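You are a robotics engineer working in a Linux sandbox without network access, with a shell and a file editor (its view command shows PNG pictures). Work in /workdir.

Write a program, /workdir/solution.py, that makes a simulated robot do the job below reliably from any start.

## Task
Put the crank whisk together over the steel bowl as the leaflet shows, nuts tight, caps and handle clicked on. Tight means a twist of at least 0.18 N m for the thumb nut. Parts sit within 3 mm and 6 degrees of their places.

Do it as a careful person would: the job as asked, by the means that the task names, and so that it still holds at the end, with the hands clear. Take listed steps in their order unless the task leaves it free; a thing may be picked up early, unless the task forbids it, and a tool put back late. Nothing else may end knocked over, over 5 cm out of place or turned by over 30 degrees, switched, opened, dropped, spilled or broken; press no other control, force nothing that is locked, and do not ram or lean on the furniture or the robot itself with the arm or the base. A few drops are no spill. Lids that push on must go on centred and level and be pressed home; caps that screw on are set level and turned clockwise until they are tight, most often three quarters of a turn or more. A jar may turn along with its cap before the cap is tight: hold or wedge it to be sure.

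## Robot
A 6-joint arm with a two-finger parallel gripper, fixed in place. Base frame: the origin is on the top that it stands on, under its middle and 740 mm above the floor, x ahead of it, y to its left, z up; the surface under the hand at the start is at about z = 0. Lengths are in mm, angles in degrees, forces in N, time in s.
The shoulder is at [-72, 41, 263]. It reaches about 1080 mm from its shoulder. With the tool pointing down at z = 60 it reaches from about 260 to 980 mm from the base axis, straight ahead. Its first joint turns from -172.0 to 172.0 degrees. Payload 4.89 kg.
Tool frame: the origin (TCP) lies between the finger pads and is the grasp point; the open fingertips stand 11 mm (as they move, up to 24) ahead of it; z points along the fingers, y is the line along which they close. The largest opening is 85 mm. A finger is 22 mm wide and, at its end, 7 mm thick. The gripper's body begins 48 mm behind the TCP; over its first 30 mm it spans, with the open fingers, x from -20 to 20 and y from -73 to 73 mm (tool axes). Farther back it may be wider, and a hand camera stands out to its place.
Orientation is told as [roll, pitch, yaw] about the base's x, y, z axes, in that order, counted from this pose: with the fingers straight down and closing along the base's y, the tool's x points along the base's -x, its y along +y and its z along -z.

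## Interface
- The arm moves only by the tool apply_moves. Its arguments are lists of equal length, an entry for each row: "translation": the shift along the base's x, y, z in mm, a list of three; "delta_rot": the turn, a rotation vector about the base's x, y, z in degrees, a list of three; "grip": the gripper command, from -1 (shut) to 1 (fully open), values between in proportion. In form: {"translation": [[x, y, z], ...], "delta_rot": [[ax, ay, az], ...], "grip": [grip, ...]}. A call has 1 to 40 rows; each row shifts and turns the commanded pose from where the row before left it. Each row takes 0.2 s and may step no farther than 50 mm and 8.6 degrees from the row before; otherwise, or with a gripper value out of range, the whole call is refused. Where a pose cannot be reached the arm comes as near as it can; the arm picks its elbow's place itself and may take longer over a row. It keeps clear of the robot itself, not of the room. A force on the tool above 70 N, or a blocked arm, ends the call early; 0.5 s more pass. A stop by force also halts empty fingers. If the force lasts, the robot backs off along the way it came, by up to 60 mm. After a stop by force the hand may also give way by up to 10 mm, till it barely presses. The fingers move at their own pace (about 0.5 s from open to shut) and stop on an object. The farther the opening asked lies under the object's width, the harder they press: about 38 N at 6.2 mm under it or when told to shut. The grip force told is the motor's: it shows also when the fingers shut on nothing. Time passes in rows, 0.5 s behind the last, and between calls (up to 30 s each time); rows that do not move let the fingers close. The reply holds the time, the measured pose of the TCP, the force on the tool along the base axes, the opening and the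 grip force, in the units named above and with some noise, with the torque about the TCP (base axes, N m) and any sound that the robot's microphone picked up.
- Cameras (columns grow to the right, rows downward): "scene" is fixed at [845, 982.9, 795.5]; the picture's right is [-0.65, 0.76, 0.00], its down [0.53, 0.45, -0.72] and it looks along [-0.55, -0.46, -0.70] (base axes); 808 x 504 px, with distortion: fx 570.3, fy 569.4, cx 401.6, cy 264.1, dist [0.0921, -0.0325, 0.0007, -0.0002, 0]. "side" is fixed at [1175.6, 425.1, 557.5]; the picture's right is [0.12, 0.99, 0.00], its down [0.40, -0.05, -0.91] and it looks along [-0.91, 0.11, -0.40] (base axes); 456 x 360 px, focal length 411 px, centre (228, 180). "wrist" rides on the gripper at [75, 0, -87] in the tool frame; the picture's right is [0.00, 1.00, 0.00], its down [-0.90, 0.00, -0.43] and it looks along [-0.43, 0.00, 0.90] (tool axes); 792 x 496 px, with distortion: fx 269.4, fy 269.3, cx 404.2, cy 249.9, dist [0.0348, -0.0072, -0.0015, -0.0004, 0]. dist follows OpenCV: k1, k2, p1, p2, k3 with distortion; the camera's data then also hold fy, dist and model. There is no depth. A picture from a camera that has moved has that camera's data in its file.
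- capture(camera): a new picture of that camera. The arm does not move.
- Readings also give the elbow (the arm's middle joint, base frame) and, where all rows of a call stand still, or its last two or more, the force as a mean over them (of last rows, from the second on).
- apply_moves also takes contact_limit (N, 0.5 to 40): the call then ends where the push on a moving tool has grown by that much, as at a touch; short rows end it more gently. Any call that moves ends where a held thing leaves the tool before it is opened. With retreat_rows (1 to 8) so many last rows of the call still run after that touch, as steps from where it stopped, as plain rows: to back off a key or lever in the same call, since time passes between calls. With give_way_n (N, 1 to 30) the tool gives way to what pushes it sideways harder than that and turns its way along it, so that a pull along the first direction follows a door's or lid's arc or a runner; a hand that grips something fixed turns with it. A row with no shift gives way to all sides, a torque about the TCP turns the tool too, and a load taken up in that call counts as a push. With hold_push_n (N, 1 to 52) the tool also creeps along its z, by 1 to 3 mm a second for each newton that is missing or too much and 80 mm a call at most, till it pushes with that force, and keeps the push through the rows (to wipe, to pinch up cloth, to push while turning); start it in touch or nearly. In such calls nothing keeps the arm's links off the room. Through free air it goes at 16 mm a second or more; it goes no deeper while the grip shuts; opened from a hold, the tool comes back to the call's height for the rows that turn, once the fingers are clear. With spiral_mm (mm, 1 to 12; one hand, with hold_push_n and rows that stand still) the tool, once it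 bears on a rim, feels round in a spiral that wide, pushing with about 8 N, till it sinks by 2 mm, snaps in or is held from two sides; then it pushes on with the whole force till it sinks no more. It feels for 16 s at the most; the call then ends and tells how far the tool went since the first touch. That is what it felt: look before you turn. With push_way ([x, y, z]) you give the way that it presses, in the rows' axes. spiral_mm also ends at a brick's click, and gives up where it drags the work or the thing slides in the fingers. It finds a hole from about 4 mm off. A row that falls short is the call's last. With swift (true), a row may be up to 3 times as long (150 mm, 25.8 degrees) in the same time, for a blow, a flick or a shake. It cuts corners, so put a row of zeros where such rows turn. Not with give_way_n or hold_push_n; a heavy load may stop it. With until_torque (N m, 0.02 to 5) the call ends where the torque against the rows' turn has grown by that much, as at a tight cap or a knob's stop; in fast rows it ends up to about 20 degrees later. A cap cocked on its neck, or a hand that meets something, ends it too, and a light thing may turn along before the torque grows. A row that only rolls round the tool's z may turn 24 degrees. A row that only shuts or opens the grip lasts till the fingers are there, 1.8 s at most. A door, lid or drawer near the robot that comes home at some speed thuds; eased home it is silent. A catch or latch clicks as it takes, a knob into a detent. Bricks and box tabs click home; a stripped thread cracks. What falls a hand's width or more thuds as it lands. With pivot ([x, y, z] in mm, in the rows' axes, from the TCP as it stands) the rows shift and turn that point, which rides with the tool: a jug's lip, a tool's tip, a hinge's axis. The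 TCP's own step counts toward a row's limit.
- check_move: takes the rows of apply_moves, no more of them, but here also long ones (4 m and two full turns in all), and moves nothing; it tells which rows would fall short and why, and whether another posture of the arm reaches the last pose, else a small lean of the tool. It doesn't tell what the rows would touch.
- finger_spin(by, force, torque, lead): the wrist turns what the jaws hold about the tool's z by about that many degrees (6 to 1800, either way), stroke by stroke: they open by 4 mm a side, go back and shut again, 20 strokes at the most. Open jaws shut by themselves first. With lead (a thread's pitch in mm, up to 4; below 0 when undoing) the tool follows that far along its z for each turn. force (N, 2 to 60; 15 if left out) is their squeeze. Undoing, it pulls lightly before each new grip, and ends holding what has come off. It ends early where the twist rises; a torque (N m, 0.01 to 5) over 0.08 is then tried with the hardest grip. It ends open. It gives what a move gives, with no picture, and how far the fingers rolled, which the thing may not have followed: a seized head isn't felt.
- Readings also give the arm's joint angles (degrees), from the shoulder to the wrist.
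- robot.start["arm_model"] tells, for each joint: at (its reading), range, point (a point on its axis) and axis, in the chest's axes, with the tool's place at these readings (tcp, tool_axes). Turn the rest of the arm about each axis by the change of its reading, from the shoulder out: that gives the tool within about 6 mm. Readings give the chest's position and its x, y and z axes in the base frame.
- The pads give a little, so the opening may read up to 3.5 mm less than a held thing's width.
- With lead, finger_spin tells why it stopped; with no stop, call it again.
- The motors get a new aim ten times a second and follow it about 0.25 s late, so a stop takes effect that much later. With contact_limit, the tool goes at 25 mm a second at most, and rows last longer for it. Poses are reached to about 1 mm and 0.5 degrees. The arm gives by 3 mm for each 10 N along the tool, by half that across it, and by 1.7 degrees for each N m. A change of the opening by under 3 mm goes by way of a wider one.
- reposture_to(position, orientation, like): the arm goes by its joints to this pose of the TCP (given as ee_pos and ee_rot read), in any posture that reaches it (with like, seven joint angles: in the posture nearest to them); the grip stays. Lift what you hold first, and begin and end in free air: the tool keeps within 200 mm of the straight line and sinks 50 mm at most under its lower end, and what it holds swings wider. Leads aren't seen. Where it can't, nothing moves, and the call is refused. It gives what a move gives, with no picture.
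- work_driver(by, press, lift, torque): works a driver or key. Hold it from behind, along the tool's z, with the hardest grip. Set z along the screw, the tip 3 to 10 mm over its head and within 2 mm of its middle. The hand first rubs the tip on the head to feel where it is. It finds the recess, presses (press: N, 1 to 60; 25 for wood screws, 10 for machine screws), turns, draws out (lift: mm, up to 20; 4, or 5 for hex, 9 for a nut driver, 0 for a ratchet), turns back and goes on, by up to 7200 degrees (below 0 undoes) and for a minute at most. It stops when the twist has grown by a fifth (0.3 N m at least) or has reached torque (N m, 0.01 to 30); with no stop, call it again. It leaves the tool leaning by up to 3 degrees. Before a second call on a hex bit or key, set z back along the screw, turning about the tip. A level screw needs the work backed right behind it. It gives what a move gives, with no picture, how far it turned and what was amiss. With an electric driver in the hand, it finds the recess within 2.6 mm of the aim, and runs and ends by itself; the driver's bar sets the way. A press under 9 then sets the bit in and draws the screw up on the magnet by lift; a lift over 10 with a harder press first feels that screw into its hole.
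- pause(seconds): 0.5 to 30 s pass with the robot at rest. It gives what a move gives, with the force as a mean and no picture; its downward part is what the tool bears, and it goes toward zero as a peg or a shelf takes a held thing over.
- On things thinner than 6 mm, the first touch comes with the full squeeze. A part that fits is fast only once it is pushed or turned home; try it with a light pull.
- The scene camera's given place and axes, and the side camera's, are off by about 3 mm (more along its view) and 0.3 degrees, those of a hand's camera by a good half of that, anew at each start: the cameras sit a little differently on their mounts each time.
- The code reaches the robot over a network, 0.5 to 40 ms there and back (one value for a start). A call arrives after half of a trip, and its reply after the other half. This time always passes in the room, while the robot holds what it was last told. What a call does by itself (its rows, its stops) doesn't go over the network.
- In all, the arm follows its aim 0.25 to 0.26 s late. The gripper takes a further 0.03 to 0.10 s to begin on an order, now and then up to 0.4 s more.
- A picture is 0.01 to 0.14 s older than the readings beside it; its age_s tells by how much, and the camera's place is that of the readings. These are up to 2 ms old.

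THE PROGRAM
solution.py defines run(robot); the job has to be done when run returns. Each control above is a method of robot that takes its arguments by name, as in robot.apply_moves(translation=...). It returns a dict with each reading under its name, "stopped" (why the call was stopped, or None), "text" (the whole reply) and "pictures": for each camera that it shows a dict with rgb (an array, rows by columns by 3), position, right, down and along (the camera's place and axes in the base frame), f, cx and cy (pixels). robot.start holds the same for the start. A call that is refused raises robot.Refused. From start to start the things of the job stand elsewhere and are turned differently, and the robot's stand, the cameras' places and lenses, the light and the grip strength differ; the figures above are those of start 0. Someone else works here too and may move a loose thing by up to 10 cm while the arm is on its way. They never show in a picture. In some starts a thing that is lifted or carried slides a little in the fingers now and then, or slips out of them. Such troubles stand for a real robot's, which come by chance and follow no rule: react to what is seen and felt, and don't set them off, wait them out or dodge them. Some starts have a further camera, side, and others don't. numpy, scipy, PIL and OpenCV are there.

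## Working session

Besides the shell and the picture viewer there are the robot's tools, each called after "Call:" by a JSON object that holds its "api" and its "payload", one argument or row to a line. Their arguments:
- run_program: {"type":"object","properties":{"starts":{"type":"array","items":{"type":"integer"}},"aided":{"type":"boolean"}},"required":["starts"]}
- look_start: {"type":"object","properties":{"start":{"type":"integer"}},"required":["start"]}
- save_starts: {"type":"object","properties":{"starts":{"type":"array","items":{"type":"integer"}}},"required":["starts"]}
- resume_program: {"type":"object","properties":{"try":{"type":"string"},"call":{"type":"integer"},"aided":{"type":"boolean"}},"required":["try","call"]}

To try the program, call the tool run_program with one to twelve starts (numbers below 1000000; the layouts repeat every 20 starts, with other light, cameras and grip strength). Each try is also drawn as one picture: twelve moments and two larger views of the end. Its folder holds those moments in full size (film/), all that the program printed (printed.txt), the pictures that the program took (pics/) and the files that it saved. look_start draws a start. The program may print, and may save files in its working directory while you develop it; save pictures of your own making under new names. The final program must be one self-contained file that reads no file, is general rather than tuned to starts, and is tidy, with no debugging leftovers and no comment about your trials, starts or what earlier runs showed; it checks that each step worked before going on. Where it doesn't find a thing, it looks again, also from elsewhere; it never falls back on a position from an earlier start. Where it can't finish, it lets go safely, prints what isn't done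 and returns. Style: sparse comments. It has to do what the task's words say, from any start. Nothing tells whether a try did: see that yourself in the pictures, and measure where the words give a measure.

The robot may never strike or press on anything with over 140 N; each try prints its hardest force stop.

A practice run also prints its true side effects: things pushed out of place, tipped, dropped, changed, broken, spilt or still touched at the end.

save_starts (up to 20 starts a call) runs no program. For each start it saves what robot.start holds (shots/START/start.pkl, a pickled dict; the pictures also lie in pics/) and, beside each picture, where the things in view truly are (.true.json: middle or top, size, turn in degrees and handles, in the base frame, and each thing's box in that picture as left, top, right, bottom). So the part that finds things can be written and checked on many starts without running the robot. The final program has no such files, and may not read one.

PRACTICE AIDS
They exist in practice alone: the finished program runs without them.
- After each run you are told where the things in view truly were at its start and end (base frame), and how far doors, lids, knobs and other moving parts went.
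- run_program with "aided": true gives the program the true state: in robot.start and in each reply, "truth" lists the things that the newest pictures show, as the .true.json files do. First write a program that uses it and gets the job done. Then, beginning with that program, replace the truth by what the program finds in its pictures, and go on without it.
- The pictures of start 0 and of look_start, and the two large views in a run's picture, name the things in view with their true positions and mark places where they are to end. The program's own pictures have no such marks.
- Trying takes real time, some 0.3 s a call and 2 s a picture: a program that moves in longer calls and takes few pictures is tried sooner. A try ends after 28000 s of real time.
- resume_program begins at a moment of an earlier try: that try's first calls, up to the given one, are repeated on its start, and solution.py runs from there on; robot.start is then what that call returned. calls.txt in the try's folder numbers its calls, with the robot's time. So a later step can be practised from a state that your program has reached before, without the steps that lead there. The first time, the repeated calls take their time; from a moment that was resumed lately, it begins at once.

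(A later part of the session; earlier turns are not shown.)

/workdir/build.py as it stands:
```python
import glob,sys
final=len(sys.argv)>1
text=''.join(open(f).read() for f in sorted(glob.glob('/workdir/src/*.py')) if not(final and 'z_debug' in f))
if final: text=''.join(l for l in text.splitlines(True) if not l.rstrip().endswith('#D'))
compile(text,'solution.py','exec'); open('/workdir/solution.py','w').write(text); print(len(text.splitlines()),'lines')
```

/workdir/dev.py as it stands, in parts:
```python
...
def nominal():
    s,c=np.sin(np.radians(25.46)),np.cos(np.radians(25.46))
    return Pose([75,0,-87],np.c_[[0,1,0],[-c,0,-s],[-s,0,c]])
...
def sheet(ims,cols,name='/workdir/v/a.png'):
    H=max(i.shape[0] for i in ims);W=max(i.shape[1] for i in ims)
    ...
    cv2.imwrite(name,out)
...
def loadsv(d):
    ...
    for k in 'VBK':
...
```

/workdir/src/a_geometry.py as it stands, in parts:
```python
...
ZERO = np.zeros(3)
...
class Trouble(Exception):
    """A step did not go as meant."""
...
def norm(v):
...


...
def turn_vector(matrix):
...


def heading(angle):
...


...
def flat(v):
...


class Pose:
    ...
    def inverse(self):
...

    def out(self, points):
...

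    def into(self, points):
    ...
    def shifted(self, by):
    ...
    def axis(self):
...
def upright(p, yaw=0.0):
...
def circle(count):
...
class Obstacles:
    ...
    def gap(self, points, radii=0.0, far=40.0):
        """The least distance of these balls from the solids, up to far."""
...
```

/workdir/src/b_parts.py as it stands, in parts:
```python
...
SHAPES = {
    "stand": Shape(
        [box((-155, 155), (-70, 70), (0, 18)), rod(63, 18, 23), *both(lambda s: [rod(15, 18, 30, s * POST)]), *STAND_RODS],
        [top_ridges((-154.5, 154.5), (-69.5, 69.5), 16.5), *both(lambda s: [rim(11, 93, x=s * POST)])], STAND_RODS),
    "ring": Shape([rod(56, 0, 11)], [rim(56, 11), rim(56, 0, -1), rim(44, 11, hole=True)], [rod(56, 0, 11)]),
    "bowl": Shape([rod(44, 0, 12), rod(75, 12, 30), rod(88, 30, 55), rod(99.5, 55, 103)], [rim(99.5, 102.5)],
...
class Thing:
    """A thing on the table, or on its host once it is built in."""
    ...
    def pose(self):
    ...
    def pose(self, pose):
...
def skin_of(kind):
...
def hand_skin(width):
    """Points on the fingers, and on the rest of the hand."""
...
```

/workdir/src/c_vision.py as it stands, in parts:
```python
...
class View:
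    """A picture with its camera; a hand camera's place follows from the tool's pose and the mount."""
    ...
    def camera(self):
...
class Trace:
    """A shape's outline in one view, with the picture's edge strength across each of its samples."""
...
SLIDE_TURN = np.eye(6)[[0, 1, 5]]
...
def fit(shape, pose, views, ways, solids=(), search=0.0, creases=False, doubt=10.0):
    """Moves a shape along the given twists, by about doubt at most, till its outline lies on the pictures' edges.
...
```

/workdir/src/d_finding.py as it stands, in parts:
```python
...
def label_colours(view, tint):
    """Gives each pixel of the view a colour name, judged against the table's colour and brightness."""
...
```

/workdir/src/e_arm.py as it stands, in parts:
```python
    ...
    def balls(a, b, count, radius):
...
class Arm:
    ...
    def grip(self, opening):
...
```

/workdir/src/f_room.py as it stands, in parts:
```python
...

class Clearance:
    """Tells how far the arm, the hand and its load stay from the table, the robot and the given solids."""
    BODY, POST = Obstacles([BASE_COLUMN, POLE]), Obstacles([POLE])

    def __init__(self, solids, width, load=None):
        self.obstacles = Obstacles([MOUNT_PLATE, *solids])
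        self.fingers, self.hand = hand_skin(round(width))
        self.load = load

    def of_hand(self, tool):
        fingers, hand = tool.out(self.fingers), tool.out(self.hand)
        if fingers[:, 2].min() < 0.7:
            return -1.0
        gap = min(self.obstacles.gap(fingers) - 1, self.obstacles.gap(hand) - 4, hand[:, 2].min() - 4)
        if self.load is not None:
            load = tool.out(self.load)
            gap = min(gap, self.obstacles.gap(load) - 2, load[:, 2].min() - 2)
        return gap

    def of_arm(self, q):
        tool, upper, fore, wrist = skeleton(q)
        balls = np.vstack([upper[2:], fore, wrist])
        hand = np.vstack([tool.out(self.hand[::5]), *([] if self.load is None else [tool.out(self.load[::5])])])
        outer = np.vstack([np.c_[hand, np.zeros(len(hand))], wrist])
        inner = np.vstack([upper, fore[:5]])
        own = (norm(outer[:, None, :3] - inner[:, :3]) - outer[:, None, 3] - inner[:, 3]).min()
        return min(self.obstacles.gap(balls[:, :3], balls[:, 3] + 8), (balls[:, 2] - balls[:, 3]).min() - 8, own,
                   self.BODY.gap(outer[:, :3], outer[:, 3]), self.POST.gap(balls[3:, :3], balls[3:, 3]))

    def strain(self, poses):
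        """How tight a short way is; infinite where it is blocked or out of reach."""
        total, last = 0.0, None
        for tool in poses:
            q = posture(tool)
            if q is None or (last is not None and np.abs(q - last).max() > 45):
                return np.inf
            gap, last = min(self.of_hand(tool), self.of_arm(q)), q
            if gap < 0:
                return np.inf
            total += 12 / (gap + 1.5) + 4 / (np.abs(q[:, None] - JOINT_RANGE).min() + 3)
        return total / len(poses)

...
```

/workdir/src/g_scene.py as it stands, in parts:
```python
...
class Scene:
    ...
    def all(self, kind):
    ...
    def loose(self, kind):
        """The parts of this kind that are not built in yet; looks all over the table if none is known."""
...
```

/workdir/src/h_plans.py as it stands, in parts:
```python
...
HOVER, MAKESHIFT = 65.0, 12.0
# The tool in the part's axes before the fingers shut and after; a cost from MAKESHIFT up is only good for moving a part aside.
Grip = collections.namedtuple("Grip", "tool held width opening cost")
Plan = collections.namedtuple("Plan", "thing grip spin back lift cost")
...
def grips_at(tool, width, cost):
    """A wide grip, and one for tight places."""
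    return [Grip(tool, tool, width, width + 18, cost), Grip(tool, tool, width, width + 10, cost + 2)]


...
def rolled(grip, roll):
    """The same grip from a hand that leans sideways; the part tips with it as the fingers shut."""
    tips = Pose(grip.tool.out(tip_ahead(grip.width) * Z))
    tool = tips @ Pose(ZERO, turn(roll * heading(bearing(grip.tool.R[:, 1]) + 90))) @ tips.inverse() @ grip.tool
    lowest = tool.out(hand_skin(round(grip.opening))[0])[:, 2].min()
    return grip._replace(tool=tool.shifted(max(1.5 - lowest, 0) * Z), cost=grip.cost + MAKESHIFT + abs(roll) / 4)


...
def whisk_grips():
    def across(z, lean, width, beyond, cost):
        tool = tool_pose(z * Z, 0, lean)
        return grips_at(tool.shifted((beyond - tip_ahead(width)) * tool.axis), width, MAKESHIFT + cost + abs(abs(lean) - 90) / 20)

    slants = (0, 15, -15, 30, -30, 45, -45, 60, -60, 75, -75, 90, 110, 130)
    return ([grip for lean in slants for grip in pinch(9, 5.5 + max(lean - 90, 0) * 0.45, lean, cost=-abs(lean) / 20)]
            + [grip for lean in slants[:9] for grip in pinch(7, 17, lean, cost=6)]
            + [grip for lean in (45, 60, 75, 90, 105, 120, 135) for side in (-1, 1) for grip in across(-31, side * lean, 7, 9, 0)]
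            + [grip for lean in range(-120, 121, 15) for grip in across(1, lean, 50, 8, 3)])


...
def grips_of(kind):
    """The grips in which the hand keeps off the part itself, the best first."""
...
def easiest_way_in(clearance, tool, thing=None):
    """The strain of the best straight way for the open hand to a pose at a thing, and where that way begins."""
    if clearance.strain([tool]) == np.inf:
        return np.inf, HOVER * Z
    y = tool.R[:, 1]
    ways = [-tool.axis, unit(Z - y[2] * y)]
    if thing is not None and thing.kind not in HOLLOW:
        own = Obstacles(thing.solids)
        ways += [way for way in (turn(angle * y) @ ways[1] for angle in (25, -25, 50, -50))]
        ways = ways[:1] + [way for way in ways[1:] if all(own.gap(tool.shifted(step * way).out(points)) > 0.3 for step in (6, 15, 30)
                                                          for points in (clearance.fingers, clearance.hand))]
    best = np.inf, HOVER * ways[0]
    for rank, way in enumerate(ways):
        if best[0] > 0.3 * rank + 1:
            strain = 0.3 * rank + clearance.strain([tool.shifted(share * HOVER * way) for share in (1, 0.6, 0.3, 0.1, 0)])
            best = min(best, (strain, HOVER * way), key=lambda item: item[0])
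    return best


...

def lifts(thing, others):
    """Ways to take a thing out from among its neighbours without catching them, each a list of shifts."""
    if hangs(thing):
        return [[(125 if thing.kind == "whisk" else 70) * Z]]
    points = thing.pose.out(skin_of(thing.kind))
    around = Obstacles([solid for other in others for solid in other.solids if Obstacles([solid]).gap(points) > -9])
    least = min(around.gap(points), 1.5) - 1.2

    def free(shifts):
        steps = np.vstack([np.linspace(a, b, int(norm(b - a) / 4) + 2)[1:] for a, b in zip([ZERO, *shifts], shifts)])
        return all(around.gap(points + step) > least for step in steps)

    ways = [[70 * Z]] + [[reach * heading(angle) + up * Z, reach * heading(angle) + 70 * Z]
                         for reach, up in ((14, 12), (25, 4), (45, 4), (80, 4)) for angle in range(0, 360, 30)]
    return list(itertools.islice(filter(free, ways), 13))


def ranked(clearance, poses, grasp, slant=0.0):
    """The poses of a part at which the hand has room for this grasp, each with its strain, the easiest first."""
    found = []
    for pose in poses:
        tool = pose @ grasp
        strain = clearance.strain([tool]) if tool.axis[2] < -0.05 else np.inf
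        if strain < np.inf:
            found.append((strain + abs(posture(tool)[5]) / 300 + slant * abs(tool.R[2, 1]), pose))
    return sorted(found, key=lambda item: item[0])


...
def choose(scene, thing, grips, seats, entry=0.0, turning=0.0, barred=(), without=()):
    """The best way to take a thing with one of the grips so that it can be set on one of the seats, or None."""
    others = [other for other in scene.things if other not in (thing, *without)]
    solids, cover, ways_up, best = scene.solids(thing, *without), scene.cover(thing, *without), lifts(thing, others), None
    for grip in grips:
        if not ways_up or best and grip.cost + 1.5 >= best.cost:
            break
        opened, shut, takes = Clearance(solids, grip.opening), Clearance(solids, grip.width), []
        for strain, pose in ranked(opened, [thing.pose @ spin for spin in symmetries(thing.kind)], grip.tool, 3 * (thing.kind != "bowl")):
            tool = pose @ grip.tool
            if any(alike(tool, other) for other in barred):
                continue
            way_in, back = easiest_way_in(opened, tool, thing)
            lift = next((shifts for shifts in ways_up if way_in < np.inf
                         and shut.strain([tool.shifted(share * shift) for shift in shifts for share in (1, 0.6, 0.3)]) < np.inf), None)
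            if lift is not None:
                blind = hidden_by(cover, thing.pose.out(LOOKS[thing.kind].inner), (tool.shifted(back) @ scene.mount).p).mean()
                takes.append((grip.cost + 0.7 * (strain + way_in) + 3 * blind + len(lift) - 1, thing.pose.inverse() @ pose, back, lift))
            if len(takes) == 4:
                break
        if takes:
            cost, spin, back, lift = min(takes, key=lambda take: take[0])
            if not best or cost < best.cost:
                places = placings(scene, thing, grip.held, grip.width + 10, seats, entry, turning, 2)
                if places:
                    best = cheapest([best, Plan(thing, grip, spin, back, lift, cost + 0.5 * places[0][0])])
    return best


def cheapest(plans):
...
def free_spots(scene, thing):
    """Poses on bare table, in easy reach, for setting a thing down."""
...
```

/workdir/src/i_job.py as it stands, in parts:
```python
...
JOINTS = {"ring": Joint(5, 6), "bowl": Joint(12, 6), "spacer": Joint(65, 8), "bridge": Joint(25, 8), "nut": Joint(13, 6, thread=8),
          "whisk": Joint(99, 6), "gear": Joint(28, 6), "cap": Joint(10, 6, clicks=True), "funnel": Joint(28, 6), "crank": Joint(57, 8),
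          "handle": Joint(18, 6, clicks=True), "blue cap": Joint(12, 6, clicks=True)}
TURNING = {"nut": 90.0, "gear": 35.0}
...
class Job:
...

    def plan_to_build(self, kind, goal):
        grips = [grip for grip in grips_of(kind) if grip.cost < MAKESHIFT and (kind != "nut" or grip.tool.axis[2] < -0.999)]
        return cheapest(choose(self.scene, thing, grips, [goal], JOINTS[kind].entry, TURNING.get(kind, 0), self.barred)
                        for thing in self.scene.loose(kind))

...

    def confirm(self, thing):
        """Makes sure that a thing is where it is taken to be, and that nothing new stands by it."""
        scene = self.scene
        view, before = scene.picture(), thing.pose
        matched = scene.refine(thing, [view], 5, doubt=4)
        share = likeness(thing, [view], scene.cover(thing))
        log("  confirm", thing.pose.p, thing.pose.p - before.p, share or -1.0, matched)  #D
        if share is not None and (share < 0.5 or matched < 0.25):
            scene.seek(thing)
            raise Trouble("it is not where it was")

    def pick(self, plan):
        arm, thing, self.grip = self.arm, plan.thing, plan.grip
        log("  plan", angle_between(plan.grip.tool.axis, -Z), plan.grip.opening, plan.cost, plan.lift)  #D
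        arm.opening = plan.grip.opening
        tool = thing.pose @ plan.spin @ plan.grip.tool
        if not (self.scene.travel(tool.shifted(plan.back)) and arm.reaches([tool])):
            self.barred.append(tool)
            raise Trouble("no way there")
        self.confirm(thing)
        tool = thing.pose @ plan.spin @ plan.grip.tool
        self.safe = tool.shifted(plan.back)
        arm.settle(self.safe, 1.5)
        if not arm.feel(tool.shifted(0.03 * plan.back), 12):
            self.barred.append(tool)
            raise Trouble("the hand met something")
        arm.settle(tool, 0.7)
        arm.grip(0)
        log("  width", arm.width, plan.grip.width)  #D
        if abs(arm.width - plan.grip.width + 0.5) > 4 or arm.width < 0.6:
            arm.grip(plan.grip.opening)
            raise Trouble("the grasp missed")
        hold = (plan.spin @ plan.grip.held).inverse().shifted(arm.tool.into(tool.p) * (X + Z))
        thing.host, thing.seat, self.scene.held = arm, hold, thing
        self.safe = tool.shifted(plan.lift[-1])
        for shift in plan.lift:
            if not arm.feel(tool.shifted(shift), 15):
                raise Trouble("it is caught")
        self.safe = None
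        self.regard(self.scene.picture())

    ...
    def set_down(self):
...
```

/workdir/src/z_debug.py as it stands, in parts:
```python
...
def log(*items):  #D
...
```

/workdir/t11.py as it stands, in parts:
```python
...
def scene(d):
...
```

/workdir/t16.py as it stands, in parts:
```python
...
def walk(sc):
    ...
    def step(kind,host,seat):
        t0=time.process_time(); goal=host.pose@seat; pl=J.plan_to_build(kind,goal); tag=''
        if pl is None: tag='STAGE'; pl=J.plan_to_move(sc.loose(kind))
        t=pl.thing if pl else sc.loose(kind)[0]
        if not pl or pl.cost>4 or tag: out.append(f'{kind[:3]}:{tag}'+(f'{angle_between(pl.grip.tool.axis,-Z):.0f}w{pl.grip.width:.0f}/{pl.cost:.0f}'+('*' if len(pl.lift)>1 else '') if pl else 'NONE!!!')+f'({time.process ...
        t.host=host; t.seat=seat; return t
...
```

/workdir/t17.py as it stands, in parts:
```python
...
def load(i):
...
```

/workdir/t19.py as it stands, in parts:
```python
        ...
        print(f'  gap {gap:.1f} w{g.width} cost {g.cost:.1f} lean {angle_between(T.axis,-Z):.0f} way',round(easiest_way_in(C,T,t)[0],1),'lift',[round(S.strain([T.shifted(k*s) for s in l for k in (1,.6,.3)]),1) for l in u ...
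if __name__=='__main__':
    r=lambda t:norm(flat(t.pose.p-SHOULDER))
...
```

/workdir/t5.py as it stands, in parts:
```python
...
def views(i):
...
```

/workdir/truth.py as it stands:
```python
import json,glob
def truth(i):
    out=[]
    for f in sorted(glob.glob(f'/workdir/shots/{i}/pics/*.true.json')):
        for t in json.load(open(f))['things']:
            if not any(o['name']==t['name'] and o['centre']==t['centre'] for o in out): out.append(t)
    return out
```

```bash
cd /workdir && python3 - <<'EOF'
p='/workdir/src/h_plans.py'; s=open(p).read()
s=s.replace('''# The tool in the part's axes before the fingers shut and after; a cost from MAKESHIFT up is only good for moving a part aside.
Grip = collections.namedtuple("Grip", "tool held width opening cost")''','''# A grip gives the tool in the part's axes; one that costs MAKESHIFT or more is only good for moving the part aside.
Grip = collections.namedtuple("Grip", "tool width opening cost")''')
s=s.replace("Grip(tool, tool, ","Grip(tool, ").replace("grip.held","grip.tool")
s=s.replace('''"""The same grip from a hand that leans sideways; the part tips with it as the fingers shut."""''','''"""The same grip from a hand that leans sideways."""''')
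s=s.replace('''            + [grip for lean in range(-120, 121, 15) for grip in across(1, lean, 50, 8, 3)])''','''            + [grip for lean in range(-120, 121, 15) for grip in across(1, lean, 50, 8, 3)]
            + [grip for lean in (45, 60, 75, 90, 105, 120, 135) for side in (-1, 1) for grip in across(-79, side * lean, 33, 8, 8)])''')
s=s.replace("for angle in (25, -25, 50, -50))]","for angle in (25, -25, 50, -50, 75, -75))]")
a=s.index("def lifts("); b=s.index("def ranked(")
s=s[:a]+'''class Lifts:
    """Ways to take a thing out from among its neighbours without catching them, each a list of shifts."""
    WAYS = [[70 * Z]] + [[reach * heading(angle) + up * Z, reach * heading(angle) + 70 * Z]
                         for reach, up in ((14, 12), (25, 4), (45, 4), (80, 4)) for angle in range(0, 360, 30)]

    def __init__(self, thing, others):
        self.points = thing.pose.out(skin_of(thing.kind))
        hangs = thing.pose.p[2] > 80 and thing.pose.tilt < 9
        self.ways = [[(125 if thing.kind == "whisk" else 70) * Z]] if hangs else self.WAYS
        self.around = Obstacles([solid for other in others for solid in other.solids
                                 if not hangs and Obstacles([solid]).gap(self.points) > -9])
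        self.least, self.verdicts = min(self.around.gap(self.points), 1.5) - 1.2, {}

    def __iter__(self):
        for index, shifts in enumerate(self.ways):
            if index not in self.verdicts:
                steps = np.vstack([np.linspace(a, b, int(norm(b - a) / 4) + 2)[1:] for a, b in zip([ZERO, *shifts], shifts)])
                self.verdicts[index] = all(self.around.gap(self.points + step) > self.least for step in steps)
            if self.verdicts[index]:
                yield shifts


'''+s[b:]
s=s.replace("lifts(thing, others), None","Lifts(thing, others), None").replace("if not ways_up or best and","if not any(ways_up) or best and")
s=s.replace('''            lift = next((shifts for shifts in ways_up if way_in < np.inf
                         and shut.strain([tool.shifted(share * shift) for shift in shifts for share in (1, 0.6, 0.3)]) < np.inf), None)
            if lift is not None:''','''            lift = way_in < np.inf and next((shifts for shifts in ways_up if shut.strain(passing(tool, shifts)) < np.inf), None)
            if lift:''')
s=s.replace('''def ranked(''','''def passing(tool, shifts):
    return [tool.shifted(a + share * (b - a)) for a, b in zip([ZERO, *shifts], shifts) for share in (0.25, 0.5, 0.75, 1)]


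def ranked(''')
open(p,'w').write(s)
p='/workdir/src/f_room.py'; s=open(p).read()
s=s.replace("self.obstacles.gap(hand) - 4, hand","with_margin(self.obstacles.gap(hand), 4), hand")
s=s.replace("self.obstacles.gap(balls[:, :3], balls[:, 3] + 8), (balls","with_margin(self.obstacles.gap(balls[:, :3], balls[:, 3]), 8), (balls")
s=s.replace('''class Clearance:''','''def with_margin(gap, margin):
    """A gap less its margin, most of which may be given up where there is no other way."""
    return max(gap - margin, gap / margin - 0.25) if gap > 0 else gap - margin


class Clearance:''')
s=s.replace("total += 12 / (gap + 1.5)","total += 12 / (gap + 1)")
open(p,'w').write(s)
p='/workdir/src/i_job.py'; s=open(p).read()
s=s.replace("plan.grip.held","plan.grip.tool")
a=s.index("    def plan_to_build(self"); b=s.index("    def confirm(self")
s=s[:a]+'''    def plan_to_build(self, kind, goal, without=()):
        grips = [grip for grip in grips_of(kind) if grip.cost < MAKESHIFT and (kind != "nut" or grip.tool.axis[2] < -0.999)]
        return cheapest(choose(self.scene, thing, grips, [goal], JOINTS[kind].entry, TURNING.get(kind, 0), self.barred, without)
                        for thing in self.scene.loose(kind))

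    def plan_to_move(self, things, without=()):
        return cheapest(choose(self.scene, thing, grips_of(thing.kind), free_spots(self.scene, thing), 0, 0, self.barred, without)
                        for thing in things)

    def plan_to_clear(self, things):
        """A way to move the nearest loose part that makes it harder to get at one of these things."""
        def distance(other):
            return min(norm(flat(other.pose.p - thing.pose.p)) for thing in things)

        near = sorted((other for other in self.scene.things if other.host is None and other.kind in JOINTS and 0 < distance(other) < 190),
                      key=distance)
        free = self.plan_to_move(things, near)
        if free is None:
            return None
        tool = free.thing.pose @ free.spin @ free.grip.tool
        way = passing(tool, [free.back]) + passing(tool, free.lift) + [tool]
        hand = np.vstack([pose.out(points) for pose in way for points in (*hand_skin(round(free.grip.opening)),
                                                                          free.grip.tool.into(skin_of(free.thing.kind)))])
        plans = (self.plan_to_move([other]) for other in sorted(near, key=lambda other: Obstacles(other.solids).gap(hand))[:2])
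        return next(filter(None, plans), None)

    def fetch(self, kind, goal):
        """Takes a loose part in a way that suits its seat; first makes room or moves it if there is no such way."""
        for attempt in range(6):
            plan = self.plan_to_build(kind, goal)
            if plan:
                self.pick(plan)
                return plan.thing
            things = self.scene.loose(kind)
            plan = self.plan_to_move(things) or self.plan_to_clear(things)
            if plan is None:
                break
            self.pick(plan)
            self.set_down()
        raise Trouble("no way to take it")

'''+s[b:]
s=s.replace("if abs(arm.width - plan.grip.width + 0.5) > 4 or arm.width < 0.6:","if abs(arm.width - plan.grip.width + 0.5) > (4 if plan.grip.cost < MAKESHIFT else 9) or arm.width < 0.6:")
open(p,'w').write(s)
p='/workdir/t16.py'; s=open(p).read()
s=s.replace("        t=pl.thing if pl","""        while pl is None:
            c=J.plan_to_clear(sc.loose(kind))
            if c is None: break
            out.append(f'clear-{c.thing.kind}/{c.cost:.0f}'); c.thing.pose=free_spots(sc,c.thing)[0]
            pl=J.plan_to_build(kind,goal); tag=''
            if pl is None: tag='STAGE'; pl=J.plan_to_move(sc.loose(kind))
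        t=pl.thing if pl""")
open(p,'w').write(s)
EOF
export OMP_NUM_THREADS=1 OPENBLAS_NUM_THREADS=1; timeout 560 python3 t16.py 0 1 2 3 4 6 > /tmp/o1 2>&1 & timeout 560 python3 t16.py 12 13 7 10 11 > /tmp/o2 2>&1; wait; cat /tmp/o1 /tmp/o2
```

```text
0 rin:0w12/6(12s) whi:30w9/5(5s) whi:75w9/17(3s) gea:STAGE29w27/34*(4s) cra:30w22/9(2s) 43
1 rin:0w12/5(8s) bri:15w8/9*(1s) nut:0w28/5(2s) nut:0w28/6(1s) whi:60w9/5(6s) whi:60w9/6*(4s) gea:8w27/5(9s) gea:30w27/9(3s) 43
2 rin:22w12/7(5s) spa:0w22/4(6s) nut:STAGE8w28/2(1s) whi:45w9/6(4s) whi:STAGE90w33/23*(8s) 45
3 rin:0w12/5(7s) bri:0w42/4(0s) gea:8w27/4(13s) gea:8w27/5(9s) cap:22w16/7*(5s) 56
4 rin:0w12/5(7s) spa:8w22/7*(4s) bri:0w8/7(0s) whi:60w9/4(2s) whi:STAGE90w9/6(1s) gea:8w27/5(4s) 38
6 rin:30w12/8(4s) spa:22w22/4(2s) bri:0w8/7(0s) nut:STAGE8w28/2(0s) whi:30w7/15*(4s) cra:22w22/5(2s) 33
12 rin:15w12/6(8s) spa:22w22/4(9s) whi:STAGE90w33/29(6s) gea:45w27/14(2s) 49
13 spa:22w22/4(4s) nut:STAGE22w28/5(5s) whi:75w9/8(2s) whi:STAGE90w7/17*(5s) gea:30w27/7(3s) 43
7 rin:30w12/7(6s) bri:0w8/7(0s) whi:STAGE90w7/16*(5s) whi:STAGE90w7/17(1s) cra:STAGE15w55/16(2s) blu:22w21/5(5s) 41
10 rin:0w12/4(7s) spa:22w22/4(3s) nut:STAGE0w28/1(1s) whi:45w9/4(3s) whi:75w9/7(1s) cra:22w22/5(1s) 40
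11 rin:22w12/7(9s) bri:22w8/10*(1s) nut:STAGE0w28/24(6s) whi:75w9/5(2s) whi:STAGE105w7/16(7s) cra:22w22/7(1s) 43
```

```bash
cd /workdir
python3 build.py
```

```text
1710 lines
```

Call:
{"api": "run_program", "payload": {
  "starts": [3]
}}

```text
start 3: the program ran to its end; ended at 1199 s after 494 calls; force stops 1, the hardest at 70 N; side effects: none; picture: runs/022_start3/film.png
truly, at the start (base frame, mm): whisk stand middle [470.0, -81.0, 79.0], turned -45.0 degrees; bowl ring middle [286.0, 112.0, 6.0], turned -33.0 degrees; footed steel bowl middle [344.0, 379.0, 52.0], turned -55.0 degrees; gear bridge middle [571.0, 82.0, 37.0], turned -46.0 degrees; spacer middle [649.0, -178.0, 20.0], turned -143.0 degrees; wire whisk middle [875.0, -319.0, 22.0], turned -57.0 degrees; small gear middle [710.0, -234.0, 9.0], turned -52.0 degrees; spacer middle [628.0, -324.0, 20.0], turned -20.0 degrees; wire whisk middle [786.0, -429.0, 22.0], turned 149.0 degrees; small gear middle [620.0, -230.0, 9.0], turned -170.0 degrees; crank gear middle [407.0, -435.0, 32.0], turned 178.0 degrees; sugar funnel middle [831.0, -244.0, 116.0], turned -51.0 degrees; thumb nut middle [337.0, -224.0, 8.0], turned 2.0 degrees; spindle cap middle [570.0, -38.0, 7.0], turned 130.0 degrees; thumb nut middle [664.0, -410.0, 8.0], turned -14.0 degrees; spindle cap middle [492.0, -258.0, 7.0], turned 13.0 degrees
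truly, at the end (base frame, mm): whisk stand middle [470.0, -81.0, 79.0], turned -45.0 degrees; bowl ring middle [471.0, -81.0, 24.0], turned -13.0 degrees; footed steel bowl middle [472.0, -79.0, 70.0], turned -142.0 degrees; gear bridge middle [491.0, -62.0, 169.0], turned -45.0 degrees; spacer middle [380.0, 10.0, 113.0], turned 144.0 degrees; wire whisk middle [890.0, -318.0, 22.0], turned -63.0 degrees; small gear middle [710.0, -234.0, 9.0], turned -52.0 degrees; spacer middle [560.0, -173.0, 113.0], turned -11.0 degrees; wire whisk middle [442.0, -53.0, 111.0], turned 161.0 degrees; small gear middle [620.0, -230.0, 9.0], turned -170.0 degrees; crank gear middle [407.0, -435.0, 32.0], turned 178.0 degrees; sugar funnel middle [831.0, -244.0, 116.0], turned -51.0 degrees; thumb nut middle [396.0, -13.0, 153.0], turned -91.0 degrees; spindle cap middle [570.0, -38.0, 7.0], turned 130.0 degrees; thumb nut middle [561.0, -172.0, 153.0], turned -39.0 degrees; spindle cap middle [492.0, -258.0, 7.0], turned 13.0 degrees
Not done: it is not where it was
```

```bash
cd /workdir && grep -v "candidate\|   pic" runs/022_start3/log.txt | cut -c1-200 | head -190
```

```text
mount [74.1 -1.4 -86.6]
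== ring 0 69.50 33.29
  plan 0.00 30 4.81 ([0.0 0.0 70.0])
  confirm [286.0 111.5 0.0] [0.0 -0.1 0.0] 1.00 0.54
  width 12.10 12
  in hand [0.7 0.5 -1.5] [0.0 -0.5 -0.0] 0.83
TROUBLE no way to its place
  in hand [-0.2 0.1 -0.5] [-0.0 -0.3 0.0] 0.80
  confirm [567.9 -524.3 2.6] [-0.1 -0.1 0.0] 1.00 0.96
== ring 1 134.20 44.05
  plan 0.00 30 4.04 ([0.0 0.0 70.0])
  confirm [566.7 -525.1 2.6] [-1.2 -0.8 0.0] 1.00 0.95
   ! call 41 stopped in row 1: the force on the tool passed its limit at 70 N (the readings are from after the stop); the commanded pose is now the measured one 
  width 0.10 12
TROUBLE the grasp missed
== ring 2 153.10 50.44
  plan 0.00 30 4.04 ([0.0 0.0 70.0])
  confirm [564.7 -524.1 2.6] [-2.0 0.9 0.0] 1.00 0.94
  width 12.00 12
  in hand [0.5 -0.5 1.6] [0.0 -0.2 -0.0] 0.88
  in hand [-0.0 -0.0 0.1] [0.0 -0.0 -0.0] 0.80
  host [-2.5 1.7 0.0] -0.14 0.95
   at [-0.3 -0.1 5.8] [1.5 -0.3 5.5]
   ! call 65 stopped in row 3: the held thing left the tool; the commanded pose is now the measured one 
   at [-0.3 -0.1 3.0] [-0.3 0.0 -0.3]
   at [-0.2 -2.5 3.2] [3.6 -0.3 5.7]
   at [-2.8 -2.4 2.8] [-0.2 -3.0 5.7]
   at [-4.1 -5.3 3.0] [2.2 -4.0 6.0]
  in hand [-1.8 3.0 0.6] [0.0 -0.8 -0.0] 0.11
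  host [-1.8 1.8 0.0] -0.02 0.94
   at [0.9 0.1 2.9] [-0.7 0.4 5.9]
   at [4.7 2.1 3.0] [-0.9 0.9 4.6]
   at [6.8 5.3 3.1] [-1.4 0.0 7.7]
   ! call 86 stopped in row 5: it sank and bears again, or is held from two sides; the commanded pose is now the measured one 
   at [8.8 8.8 -2.9] [-0.2 -0.5 0.9]
   at [8.8 8.8 -2.9] [-0.2 -0.5 0.9]
  check [-0.4 -0.5 7.2] 0.18 0.93
== bowl 0 301.80 60.46
  plan 12.00 38 1.22 ([0.0 0.0 70.0])
  confirm [345.2 377.9 0.0] [-3.5 6.5 0.0] 1.00 0.79
  width 4.30 2
  in hand [2.8 -2.1 -0.8] [1.0 0.7 -0.2] 0.55
  in hand [1.2 1.1 -1.5] [-0.6 0.0 0.0] 0.76
  host [0.1 2.9 0.0] 0.01 0.09
   at [0.1 -0.1 10.8] [1.4 1.6 2.7]
   ! call 111 stopped in row 5: it sank and bears again, or is held from two sides; the commanded pose is now the measured one 
   at [1.1 -12.6 7.3] [0.3 -0.8 0.0]
   at [1.4 -14.9 7.8] [0.7 1.9 4.9]
   at [2.2 -16.5 8.3] [-1.9 1.9 4.6]
   at [6.8 -18.0 8.2] [0.1 1.3 4.3]
  in hand [-0.2 -3.3 0.2] [0.3 0.2 -0.0] 0.34
  host [0.2 2.8 0.0] -0.14 0.12
   at [-0.0 -0.4 9.9] [-0.4 0.8 2.5]
   ! call 127 stopped in row 5: it sank and bears again, or is held from two sides; the commanded pose is now the measured one 
   at [6.4 -8.8 5.4] [0.9 -0.9 -2.5]
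   ! call 128 stopped in row 5: it sank and bears again, or is held from two sides; the commanded pose is now the measured one 
   at [6.8 -13.0 4.3] [-0.4 -1.3 -1.7]
   at [-0.2 -21.7 6.7] [0.6 0.6 3.7]
   at [-3.3 -24.5 7.5] [-0.5 -2.0 1.8]
  in hand [-1.5 0.8 -1.5] [-0.4 0.3 -0.1] 0.34
  host [3.9 -3.8 0.0] -0.12 0.51
   at [0.3 -0.5 8.2] [1.4 -1.0 2.8]
   at [1.2 -3.9 5.2] [-1.7 -1.8 1.8]
   at [10.3 -7.9 1.7] [3.8 3.8 2.6]
   ! call 138 stopped in row 5: it sank and bears again, or is held from two sides; the commanded pose is now the measured one 
   at [4.7 -6.4 4.1] [1.1 -1.5 -1.8]
   at [-1.5 -8.2 5.4] [2.6 -4.1 2.8]
TROUBLE it does not go in
  in hand [5.6 2.9 -0.9] [-0.2 1.8 -0.3] 0.64
  confirm [353.3 339.5 0.0] [-0.7 -1.6 0.0] 1.00 0.60
== bowl 1 566.90 64.89
  plan 12.00 38 1.18 ([0.0 0.0 70.0])
  confirm [353.2 339.8 0.0] [-0.1 0.3 0.0] 1.00 0.60
  width 3.20 2
  in hand [0.7 -1.5 -1.6] [-0.4 0.2 -0.0] 0.44
  in hand [0.4 -5.7 2.4] [0.5 -1.0 0.2] 0.61
  host [0.2 -0.2 0.0] -0.05 0.43
   at [-0.3 -0.1 11.6] [0.7 1.9 3.2]
   ! call 160 stopped in row 5: it sank and bears again, or is held from two sides; the commanded pose is now the measured one 
   at [-0.8 -3.2 1.8] [0.4 -0.2 -3.4]
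   at [0.6 -4.8 1.0] [0.7 -0.2 3.0]
   at [0.6 -4.8 1.0] [0.7 -0.2 3.0]
  check [1.3 3.0 1.3] 0.56 1.00
== spacer 0 620.30 66.82
  plan 0.00 40 2.27 ([0.0 0.0 70.0])
  confirm [628.6 -324.4 0.0] [0.3 -0.7 0.0] 1.00 0.97
  width 20.60 22
  in hand [0.2 -0.0 0.3] [-0.0 0.1 -0.0] 0.82
  in hand [0.0 0.0 0.0] [-0.0 0.1 -0.0] 0.73
  host [1.1 0.9 0.0] -0.12 0.60
   at [0.4 -0.5 -0.3] [-1.2 1.4 7.1]
   at [0.4 -0.5 -0.3] [-1.2 1.4 7.1]
  check [-0.1 -0.1 0.3] 0.83 1.00
== spacer 0 672.20 71.33
  plan 0.00 40 3.22 ([0.0 0.0 70.0])
  confirm [649.6 -178.1 0.0] [0.2 0.3 0.0] 1.00 0.92
  width 21.70 22
  in hand [-0.4 -0.0 0.2] [-0.0 -0.2 -0.0] 0.93
  in hand [0.1 0.0 -0.1] [-0.0 0.0 0.0] 0.70
  host [-1.2 -0.9 0.0] 0.07 0.79
   at [0.1 -0.5 2.4] [0.3 0.0 0.6]
   ! call 228 stopped in row 5: it sank and bears again, or is held from two sides; the commanded pose is now the measured one 
   at [-0.1 0.1 -0.2] [0.2 -0.8 -0.2]
   at [-0.1 0.1 -0.2] [0.2 -0.8 -0.2]
  check [0.1 0.1 -0.7] 0.68 1.00
== bridge 0 723.00 74.87
  plan 0.00 62 3.68 ([0.0 0.0 70.0])
  confirm [551.0 62.3 0.0] [-0.2 -0.3 0.0] 0.97 0.98
  width 41.30 41.50
  in hand [0.1 0.1 -0.3] [-0.0 0.0 0.3] 0.79
  in hand [0.0 0.0 0.1] [-0.0 -0.1 -0.1] 0.77
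  host [1.7 -0.7 0.0] 0.00 0.58
   at [-0.6 0.2 12.2] [-2.3 0.7 8.7]
   ! call 242 stopped in row 5: it sank and bears again, or is held from two sides; the commanded pose is now the measured one 
   at [-0.6 1.8 3.6] [-0.3 -0.3 -1.4]
   ! call 243 stopped in row 5: it sank and bears again, or is held from two sides; the commanded pose is now the measured one 
   at [-0.2 1.6 -1.4] [-0.5 -0.3 -1.8]
   at [-0.2 1.6 -1.4] [-0.5 -0.3 -1.8]
  check [-0.8 0.8 -0.5] 0.66 1.00
== nut 0 762.40 76.75
  plan 0.00 46 2.17 ([0.0 0.0 70.0])
  confirm [664.2 -410.2 0.0] [-0.0 -0.2 0.0] 1.00 0.82
  width 27.70 28
  in hand [-2.5 0.0 1.7] [0.0 -1.1 0.0] 0.83
  in hand [-0.4 0.1 0.6] [0.0 -0.1 -0.0] 0.88
  host [3.4 -0.5 0.0] -0.13 0.57
   at [0.3 -0.4 10.7] [-1.0 1.0 4.3]
   ! call 273 stopped in row 5: it sank and bears again, or is held from two sides; the commanded pose is now the measured one 
   at [-2.1 1.0 4.9] [1.0 -0.2 1.2]
   at [-2.1 1.0 4.9] [1.0 -0.2 1.2]
   ! call 277 the twist at the wrist rose to the torque asked for 
  check [0.3 0.9 -8.4] 0.84 1.00
== nut 0 961.00 79.93
  plan 0.00 46 2.69 ([0.0 0.0 70.0])
  confirm [336.5 -224.0 0.0] [0.2 -0.2 0.0] 1.00 0.85
  width 28.70 28
  in hand [-1.8 0.1 1.5] [-0.0 -2.7 -0.0] 0.90
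  in hand [-0.1 -0.0 4.7] [0.0 1.0 -0.0] 0.82
  host [1.1 -1.0 0.0] -0.19 0.43
   at [0.2 -0.4 11.0] [-1.5 1.4 7.1]
   at [2.4 -1.5 10.8] [0.1 2.1 4.0]
   at [4.6 -2.8 10.9] [1.0 0.5 3.8]
   ! call 296 stopped in row 5: it sank and bears again, or is held from two sides; the commanded pose is now the measured one 
   at [6.6 -3.6 5.7] [0.9 0.0 1.2]
   at [6.6 -3.6 5.7] [0.9 0.0 1.2]
   ! call 298 the grip shut on nothing 
   ! call 299 the jaws are shut, and hold nothing 
   ! call 300 the jaws are shut, and hold nothing 
   ! call 301 the jaws are shut, and hold nothing 
   ! call 302 the jaws are shut, and hold nothing 
  check [-0.4 4.7 3.7] 0.22 1.00
== whisk 0 1059.30 82.74
  plan 45.00 27 3.55 ([0.0 0.0 70.0])
  confirm [768.3 -455.1 24.6] [0.9 1.4 0.0] 1.00 0.72
  width 9.30 9
  in hand [-1.4 -0.1 1.2] [0.6 1.7 0.6] 0.86
  in hand [-0.6 0.0 0.8] [-1.6 3.7 -1.5] 0.66
  host [-5.0 2.3 0.0] 0.55 0.97
   at [0.8 -0.8 35.1] [0.3 -0.2 -0.8]
   at [0.8 0.1 -3.6] [-4.1 1.3 7.8]
   at [0.8 0.1 -3.6] [-4.1 1.3 7.8]
  check [0.6 -0.2 1.6] 0.60 -1.00
== whisk 0 1146.80 91.00
  plan 45.00 27 3.52 ([0.0 0.0 70.0])
  confirm [846.5 -336.3 25.3] [0.1 -0.5 0.0] 1.00 0.65
  width 9.20 9
   ! call 360 stopped in row 18: the held thing left the tool; the commanded pose is now the measured one 
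TROUBLE it is caught
  in hand [-3.7 0.7 0.8] [-0.1 0.1 -0.1] 0.11
  confirm [567.9 -432.2 21.0] [0.0 0.0 0.0] -1.00 0.22
  gone ()
```

```bash
cd /workdir && cat > rv.py <<'EOF'
from dev import *
import dev,json
dev.log=lambda *a:None
def pic(d,n,mount=None):
    p=pickle.load(open(f'{d}/p{n:03d}.pkl','rb')); v=View.__new__(View)
    v.rgb=cv2.imdecode(p['png'],1); v.focal,v.centre,v.dist,v.width=p['focal'],p['centre'],p['dist'],p['width']; v.tool=Pose(*p['tool']); v.mount=mount or Pose(*p['mount']); v.labels=None
    v.state=p['state']; v.things=[Thing(k,Pose(a,R)) for k,a,R,h in p['state']['things']]; v.hosts=[h for *_,h in p['state']['things']]
    if p['state']['tint'] is not None: label_colours(v,p['state']['tint'])
    return v
def draw(v,kinds=None,scale=1.0,crop=None):
    im=cv2.resize(v.rgb[...,::-1].copy(),None,fx=scale,fy=scale,interpolation=cv2.INTER_CUBIC if scale>1 else cv2.INTER_AREA)
    for t in v.things:
        if len(t.shape.edges) and (kinds is None or t.kind in kinds):
            for q in Trace(v,t.shape,t.pose,[s for o in v.things if o is not t for s in o.cover],1,True).pixel: cv2.circle(im,tuple(np.rint(((q+.5)*scale-.5)*8).astype(int).tolist()),5,(255,0,255),-1,cv2.LINE_AA,3)
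    if crop: im=im[int(crop[1]*scale):int(crop[3]*scale),int(crop[0]*scale):int(crop[2]*scale)]
    return im
def rundir(s): return sorted(glob.glob(f'/workdir/runs/{s}*' if '_' in s else f'/workdir/runs/*_start{s}'))[-1]
if __name__=='__main__':
    # rv.py start cols scale crop n n n
    d=rundir(sys.argv[1]); crop=None if sys.argv[4]=='-' else list(map(int,sys.argv[4].split(','))); ims=[]
    for n in sys.argv[5:]:
        im=draw(pic(d,int(n)),None,float(sys.argv[3]),crop).copy(); cv2.putText(im,n,(3,16),0,.6,(0,255,0),2); ims.append(im)
    sheet(ims,int(sys.argv[2]))
EOF
cat > t22.py <<'EOF'
from rv import *
d=rundir('3'); print(loadsv('runs/021_start3')['mount'].p, turn_vector(loadsv('runs/021_start3')['mount'].R@nominal().R.T))
fs=sorted(glob.glob(d+'/pics/*wrist*.json')); N=len(glob.glob(d+'/p0*.pkl')); print(len(fs),N)
print(open(fs[1]).read()[:600])
EOF
python3 t22.py; ls runs/022_start3/pics | head -8; grep -n "pic\|host\|==" runs/022_start3/log.txt | tr '\n' ' ' | sed 's/[0-9]*: *//g' | cut -c1-2200
```

```text
[ 73.76  -1.49 -86.75] [-0.1   0.08 -0.2 ]
68 67
{"position": [598.1, -59.9, 500.3], "right": [0.536, -0.8442, -0.0001], "down": [-0.7271, -0.4616, 0.5081], "along": [-0.4291, -0.2723, -0.8613], "f": 269.4, "cx": 404.2, "cy": 249.9, "fy": 269.3, "dist": [0.0348, -0.0072, -0.0015, -0.0004, 0], "model": "radial", "age_s": 0.036}
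000_scene.json
000_scene.png
000_side.json
000_side.png
000_wrist.json
000_wrist.png
005_wrist.json
005_wrist.png
pic 1 pic 2 pic 3 pic 4 pic 5 pic 6 pic 7 pic 8 pic 9 pic 10 pic 11 pic 12 pic 13 pic 14 pic 15 pic 16 == ring 0 69.50 33.29 pic 17 pic 18 pic 19 pic 20 == ring 1 134.20 44.05 pic 21 == ring 2 153.10 50.44 pic 22 pic 23 pic 24 host [-2.5 1.7 0.0] -0.14 0.95 pic 25 host [-1.8 1.8 0.0] -0.02 0.94 pic 26 == bowl 0 301.80 60.46 pic 27 pic 28 pic 29 host [0.1 2.9 0.0] 0.01 0.09 pic 30 host [0.2 2.8 0.0] -0.14 0.12 pic 31 host [3.9 -3.8 0.0] -0.12 0.51 pic 32 pic 33 == bowl 1 566.90 64.89 pic 34 pic 35 pic 36 host [0.2 -0.2 0.0] -0.05 0.43 pic 37 == spacer 0 620.30 66.82 pic 38 pic 39 pic 40 host [1.1 0.9 0.0] -0.12 0.60 pic 41 == spacer 0 672.20 71.33 pic 42 pic 43 pic 44 host [-1.2 -0.9 0.0] 0.07 0.79 pic 45 == bridge 0 723.00 74.87 pic 46 pic 47 pic 48 host [1.7 -0.7 0.0] 0.00 0.58 pic 49 == nut 0 762.40 76.75 pic 50 pic 51 pic 52 host [3.4 -0.5 0.0] -0.13 0.57 pic 53 == nut 0 961.00 79.93 pic 54 pic 55 pic 56 host [1.1 -1.0 0.0] -0.19 0.43 pic 57 == whisk 0 1059.30 82.74 pic 58 pic 59 pic 60 host [-5.0 2.3 0.0] 0.55 0.97 pic 61 == whisk 0 1146.80 91.00 pic 62 pic 63 pic 64 pic 65 pic 66 pic 67 
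```

```bash
cd /workdir && cat > t22.py <<'EOF'
from rv import *
d=rundir('3'); fs=sorted(glob.glob(d+'/pics/*wrist*.json'))[1:]
S0=upright([470,-81,0],-45); prev=None
for n,f in enumerate(fs,1):
    v=pic(d,n); j=json.load(open(f)); cam=Pose(j['position'],np.c_[j['right'],j['down'],j['along']])
    st=[t for t in v.things if t.kind=='stand']
    if n in (1,5,10,13,14,15,16,17,23,24,25,26,29,31,37,40,41,44,45,48,52,56,60):
        m=v.tool.inverse()@cam; S=st[0].pose if st else S0
        S0=upright([470,-81,0],round(S.yaw/45)*45)
        P,mm=fit(SHAPES['stand'],S0,[v],SLIDE_TURN,[s for t in v.things if t.kind!='stand' for s in t.cover],3)
        print(n,'given mount',m.p,'est',v.mount.p,'stand kept',S.p[:2],round(S.yaw,2),'refit',P.p[:2],round(P.yaw,2),round(mm,2),'cam',v.camera.p.round())
print(turn_vector(v.mount.R@nominal().R.T))
EOF
python3 t22.py; python3 rv.py 3 2 1 - 24 26 52 60
```

```text
1 given mount [ 74.42  -0.4  -86.96] est [ 75.7  -0.1 -86.8] stand kept [470. -81.] -45.0 refit [471.06 -80.77] -45.05 0.69 cam [599. -59. 500.]
5 given mount [ 75.96   0.37 -87.36] est [ 75.7  -0.1 -86.8] stand kept [469.61 -81.55] 134.89 refit [470.06 -81.68] 134.82 0.84 cam [ 487. -682.  276.]
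10 given mount [ 74.6   -0.44 -86.63] est [ 75.7  -0.1 -86.8] stand kept [469.61 -81.55] 134.89 refit [472.14 -79.23] 134.94 0.86 cam [940. -99. 277.]
13 given mount [ 74.24  -0.58 -87.33] est [ 75.7  -0.1 -86.8] stand kept [469.61 -81.55] 134.89 refit [470. -81.] 135.0 0.0 cam [591. 103. 208.]
14 given mount [ 76.38  -0.29 -87.25] est [ 75.7  -0.1 -86.8] stand kept [469.61 -81.55] 134.89 refit [466.32 -76.61] 134.83 0.87 cam [419.  64. 168.]
15 given mount [ 75.71   0.71 -87.27] est [ 75.7  -0.1 -86.8] stand kept [469.61 -81.55] 134.89 refit [470. -81.] 135.0 0.0 cam [459. -31. 167.]
16 given mount [ 75.41   1.06 -86.93] est [ 75.7  -0.1 -86.8] stand kept [469.61 -81.55] 134.89 refit [471.65 -83.96] 134.79 0.8 cam [553. -70. 168.]
17 given mount [ 75.78  -1.23 -86.63] est [ 74.06  -1.44 -86.59] stand kept [470.1  -81.17] 135.02 refit [470. -81.] 135.0 0.0 cam [281. 201. 184.]
23 given mount [ 75.43  -0.83 -86.83] est [ 74.06  -1.44 -86.59] stand kept [470.1  -81.17] 135.02 refit [470. -81.] 135.0 0.0 cam [ 481. -492.  190.]
24 given mount [ 75.39  -0.48 -86.94] est [ 74.06  -1.44 -86.59] stand kept [470.1  -81.17] 135.02 refit [467.42 -79.38] 134.89 0.95 cam [381. -82. 175.]
25 given mount [ 75.43  -0.43 -86.82] est [ 74.06  -1.44 -86.59] stand kept [467.56 -79.51] 134.88 refit [470.   -82.02] 134.87 0.88 cam [379. -80. 175.]
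26 given mount [ 75.93  -0.49 -86.73] est [ 74.06  -1.44 -86.59] stand kept [465.73 -77.73] 134.86 refit [470.4  -81.12] 134.99 0.83 cam [384. -69. 198.]
29 given mount [ 75.45  -0.18 -86.83] est [ 74.06  -1.44 -86.59] stand kept [465.73 -77.73] 134.86 refit [469.39 -82.05] 134.47 0.51 cam [447.  58. 253.]
31 given mount [ 75.66  -0.3  -86.62] est [ 74.06  -1.44 -86.59] stand kept [465.73 -77.73] 134.86 refit [470.21 -81.17] 134.95 0.52 cam [447.  55. 253.]
37 given mount [ 75.92  -0.45 -86.72] est [ 74.06  -1.44 -86.59] stand kept [469.82 -81.72] 134.7 refit [470.24 -81.15] 135.06 0.64 cam [467.  70. 267.]
40 given mount [ 75.74  -0.55 -86.86] est [ 74.06  -1.44 -86.59] stand kept [469.82 -81.72] 134.7 refit [470.26 -81.32] 134.92 0.6 cam [ 500. -132.  323.]
41 given mount [ 75.77  -0.65 -86.7 ] est [ 74.06  -1.44 -86.59] stand kept [470.89 -80.86] 134.58 refit [471.89 -82.8 ] 135.15 0.45 cam [ 500. -131.  286.]
44 given mount [ 75.84  -0.29 -87.  ] est [ 74.06  -1.44 -86.59] stand kept [470.89 -80.86] 134.58 refit [470.22 -81.22] 134.97 0.79 cam [313.  40. 323.]
45 given mount [ 75.8   -0.5  -86.93] est [ 74.06  -1.44 -86.59] stand kept [469.72 -81.74] 134.65 refit [468.34 -80.39] 135.05 0.77 cam [314.  41. 288.]
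48 given mount [ 74.31  -0.68 -87.13] est [ 74.06  -1.44 -86.59] stand kept [469.72 -81.74] 134.65 refit [470.62 -81.57] 134.92 0.58 cam [522. -29. 306.]
52 given mount [ 75.68  -0.49 -86.71] est [ 74.06  -1.44 -86.59] stand kept [471.46 -82.44] 134.65 refit [480.1  -90.32] 136.01 0.0 cam [ 501. -132.  313.]
56 given mount [ 75.83  -0.61 -86.8 ] est [ 74.06  -1.44 -86.59] stand kept [474.91 -82.97] 134.53 refit [469.04 -80.21] 135.24 0.64 cam [321.  37. 313.]
60 given mount [ 74.81   0.77 -86.7 ] est [ 74.06  -1.44 -86.59] stand kept [476.01 -83.96] 134.34 refit [470. -81.] 135.0 0.0 cam [456. -42. 425.]
[-0.13  0.04 -0.14]
```

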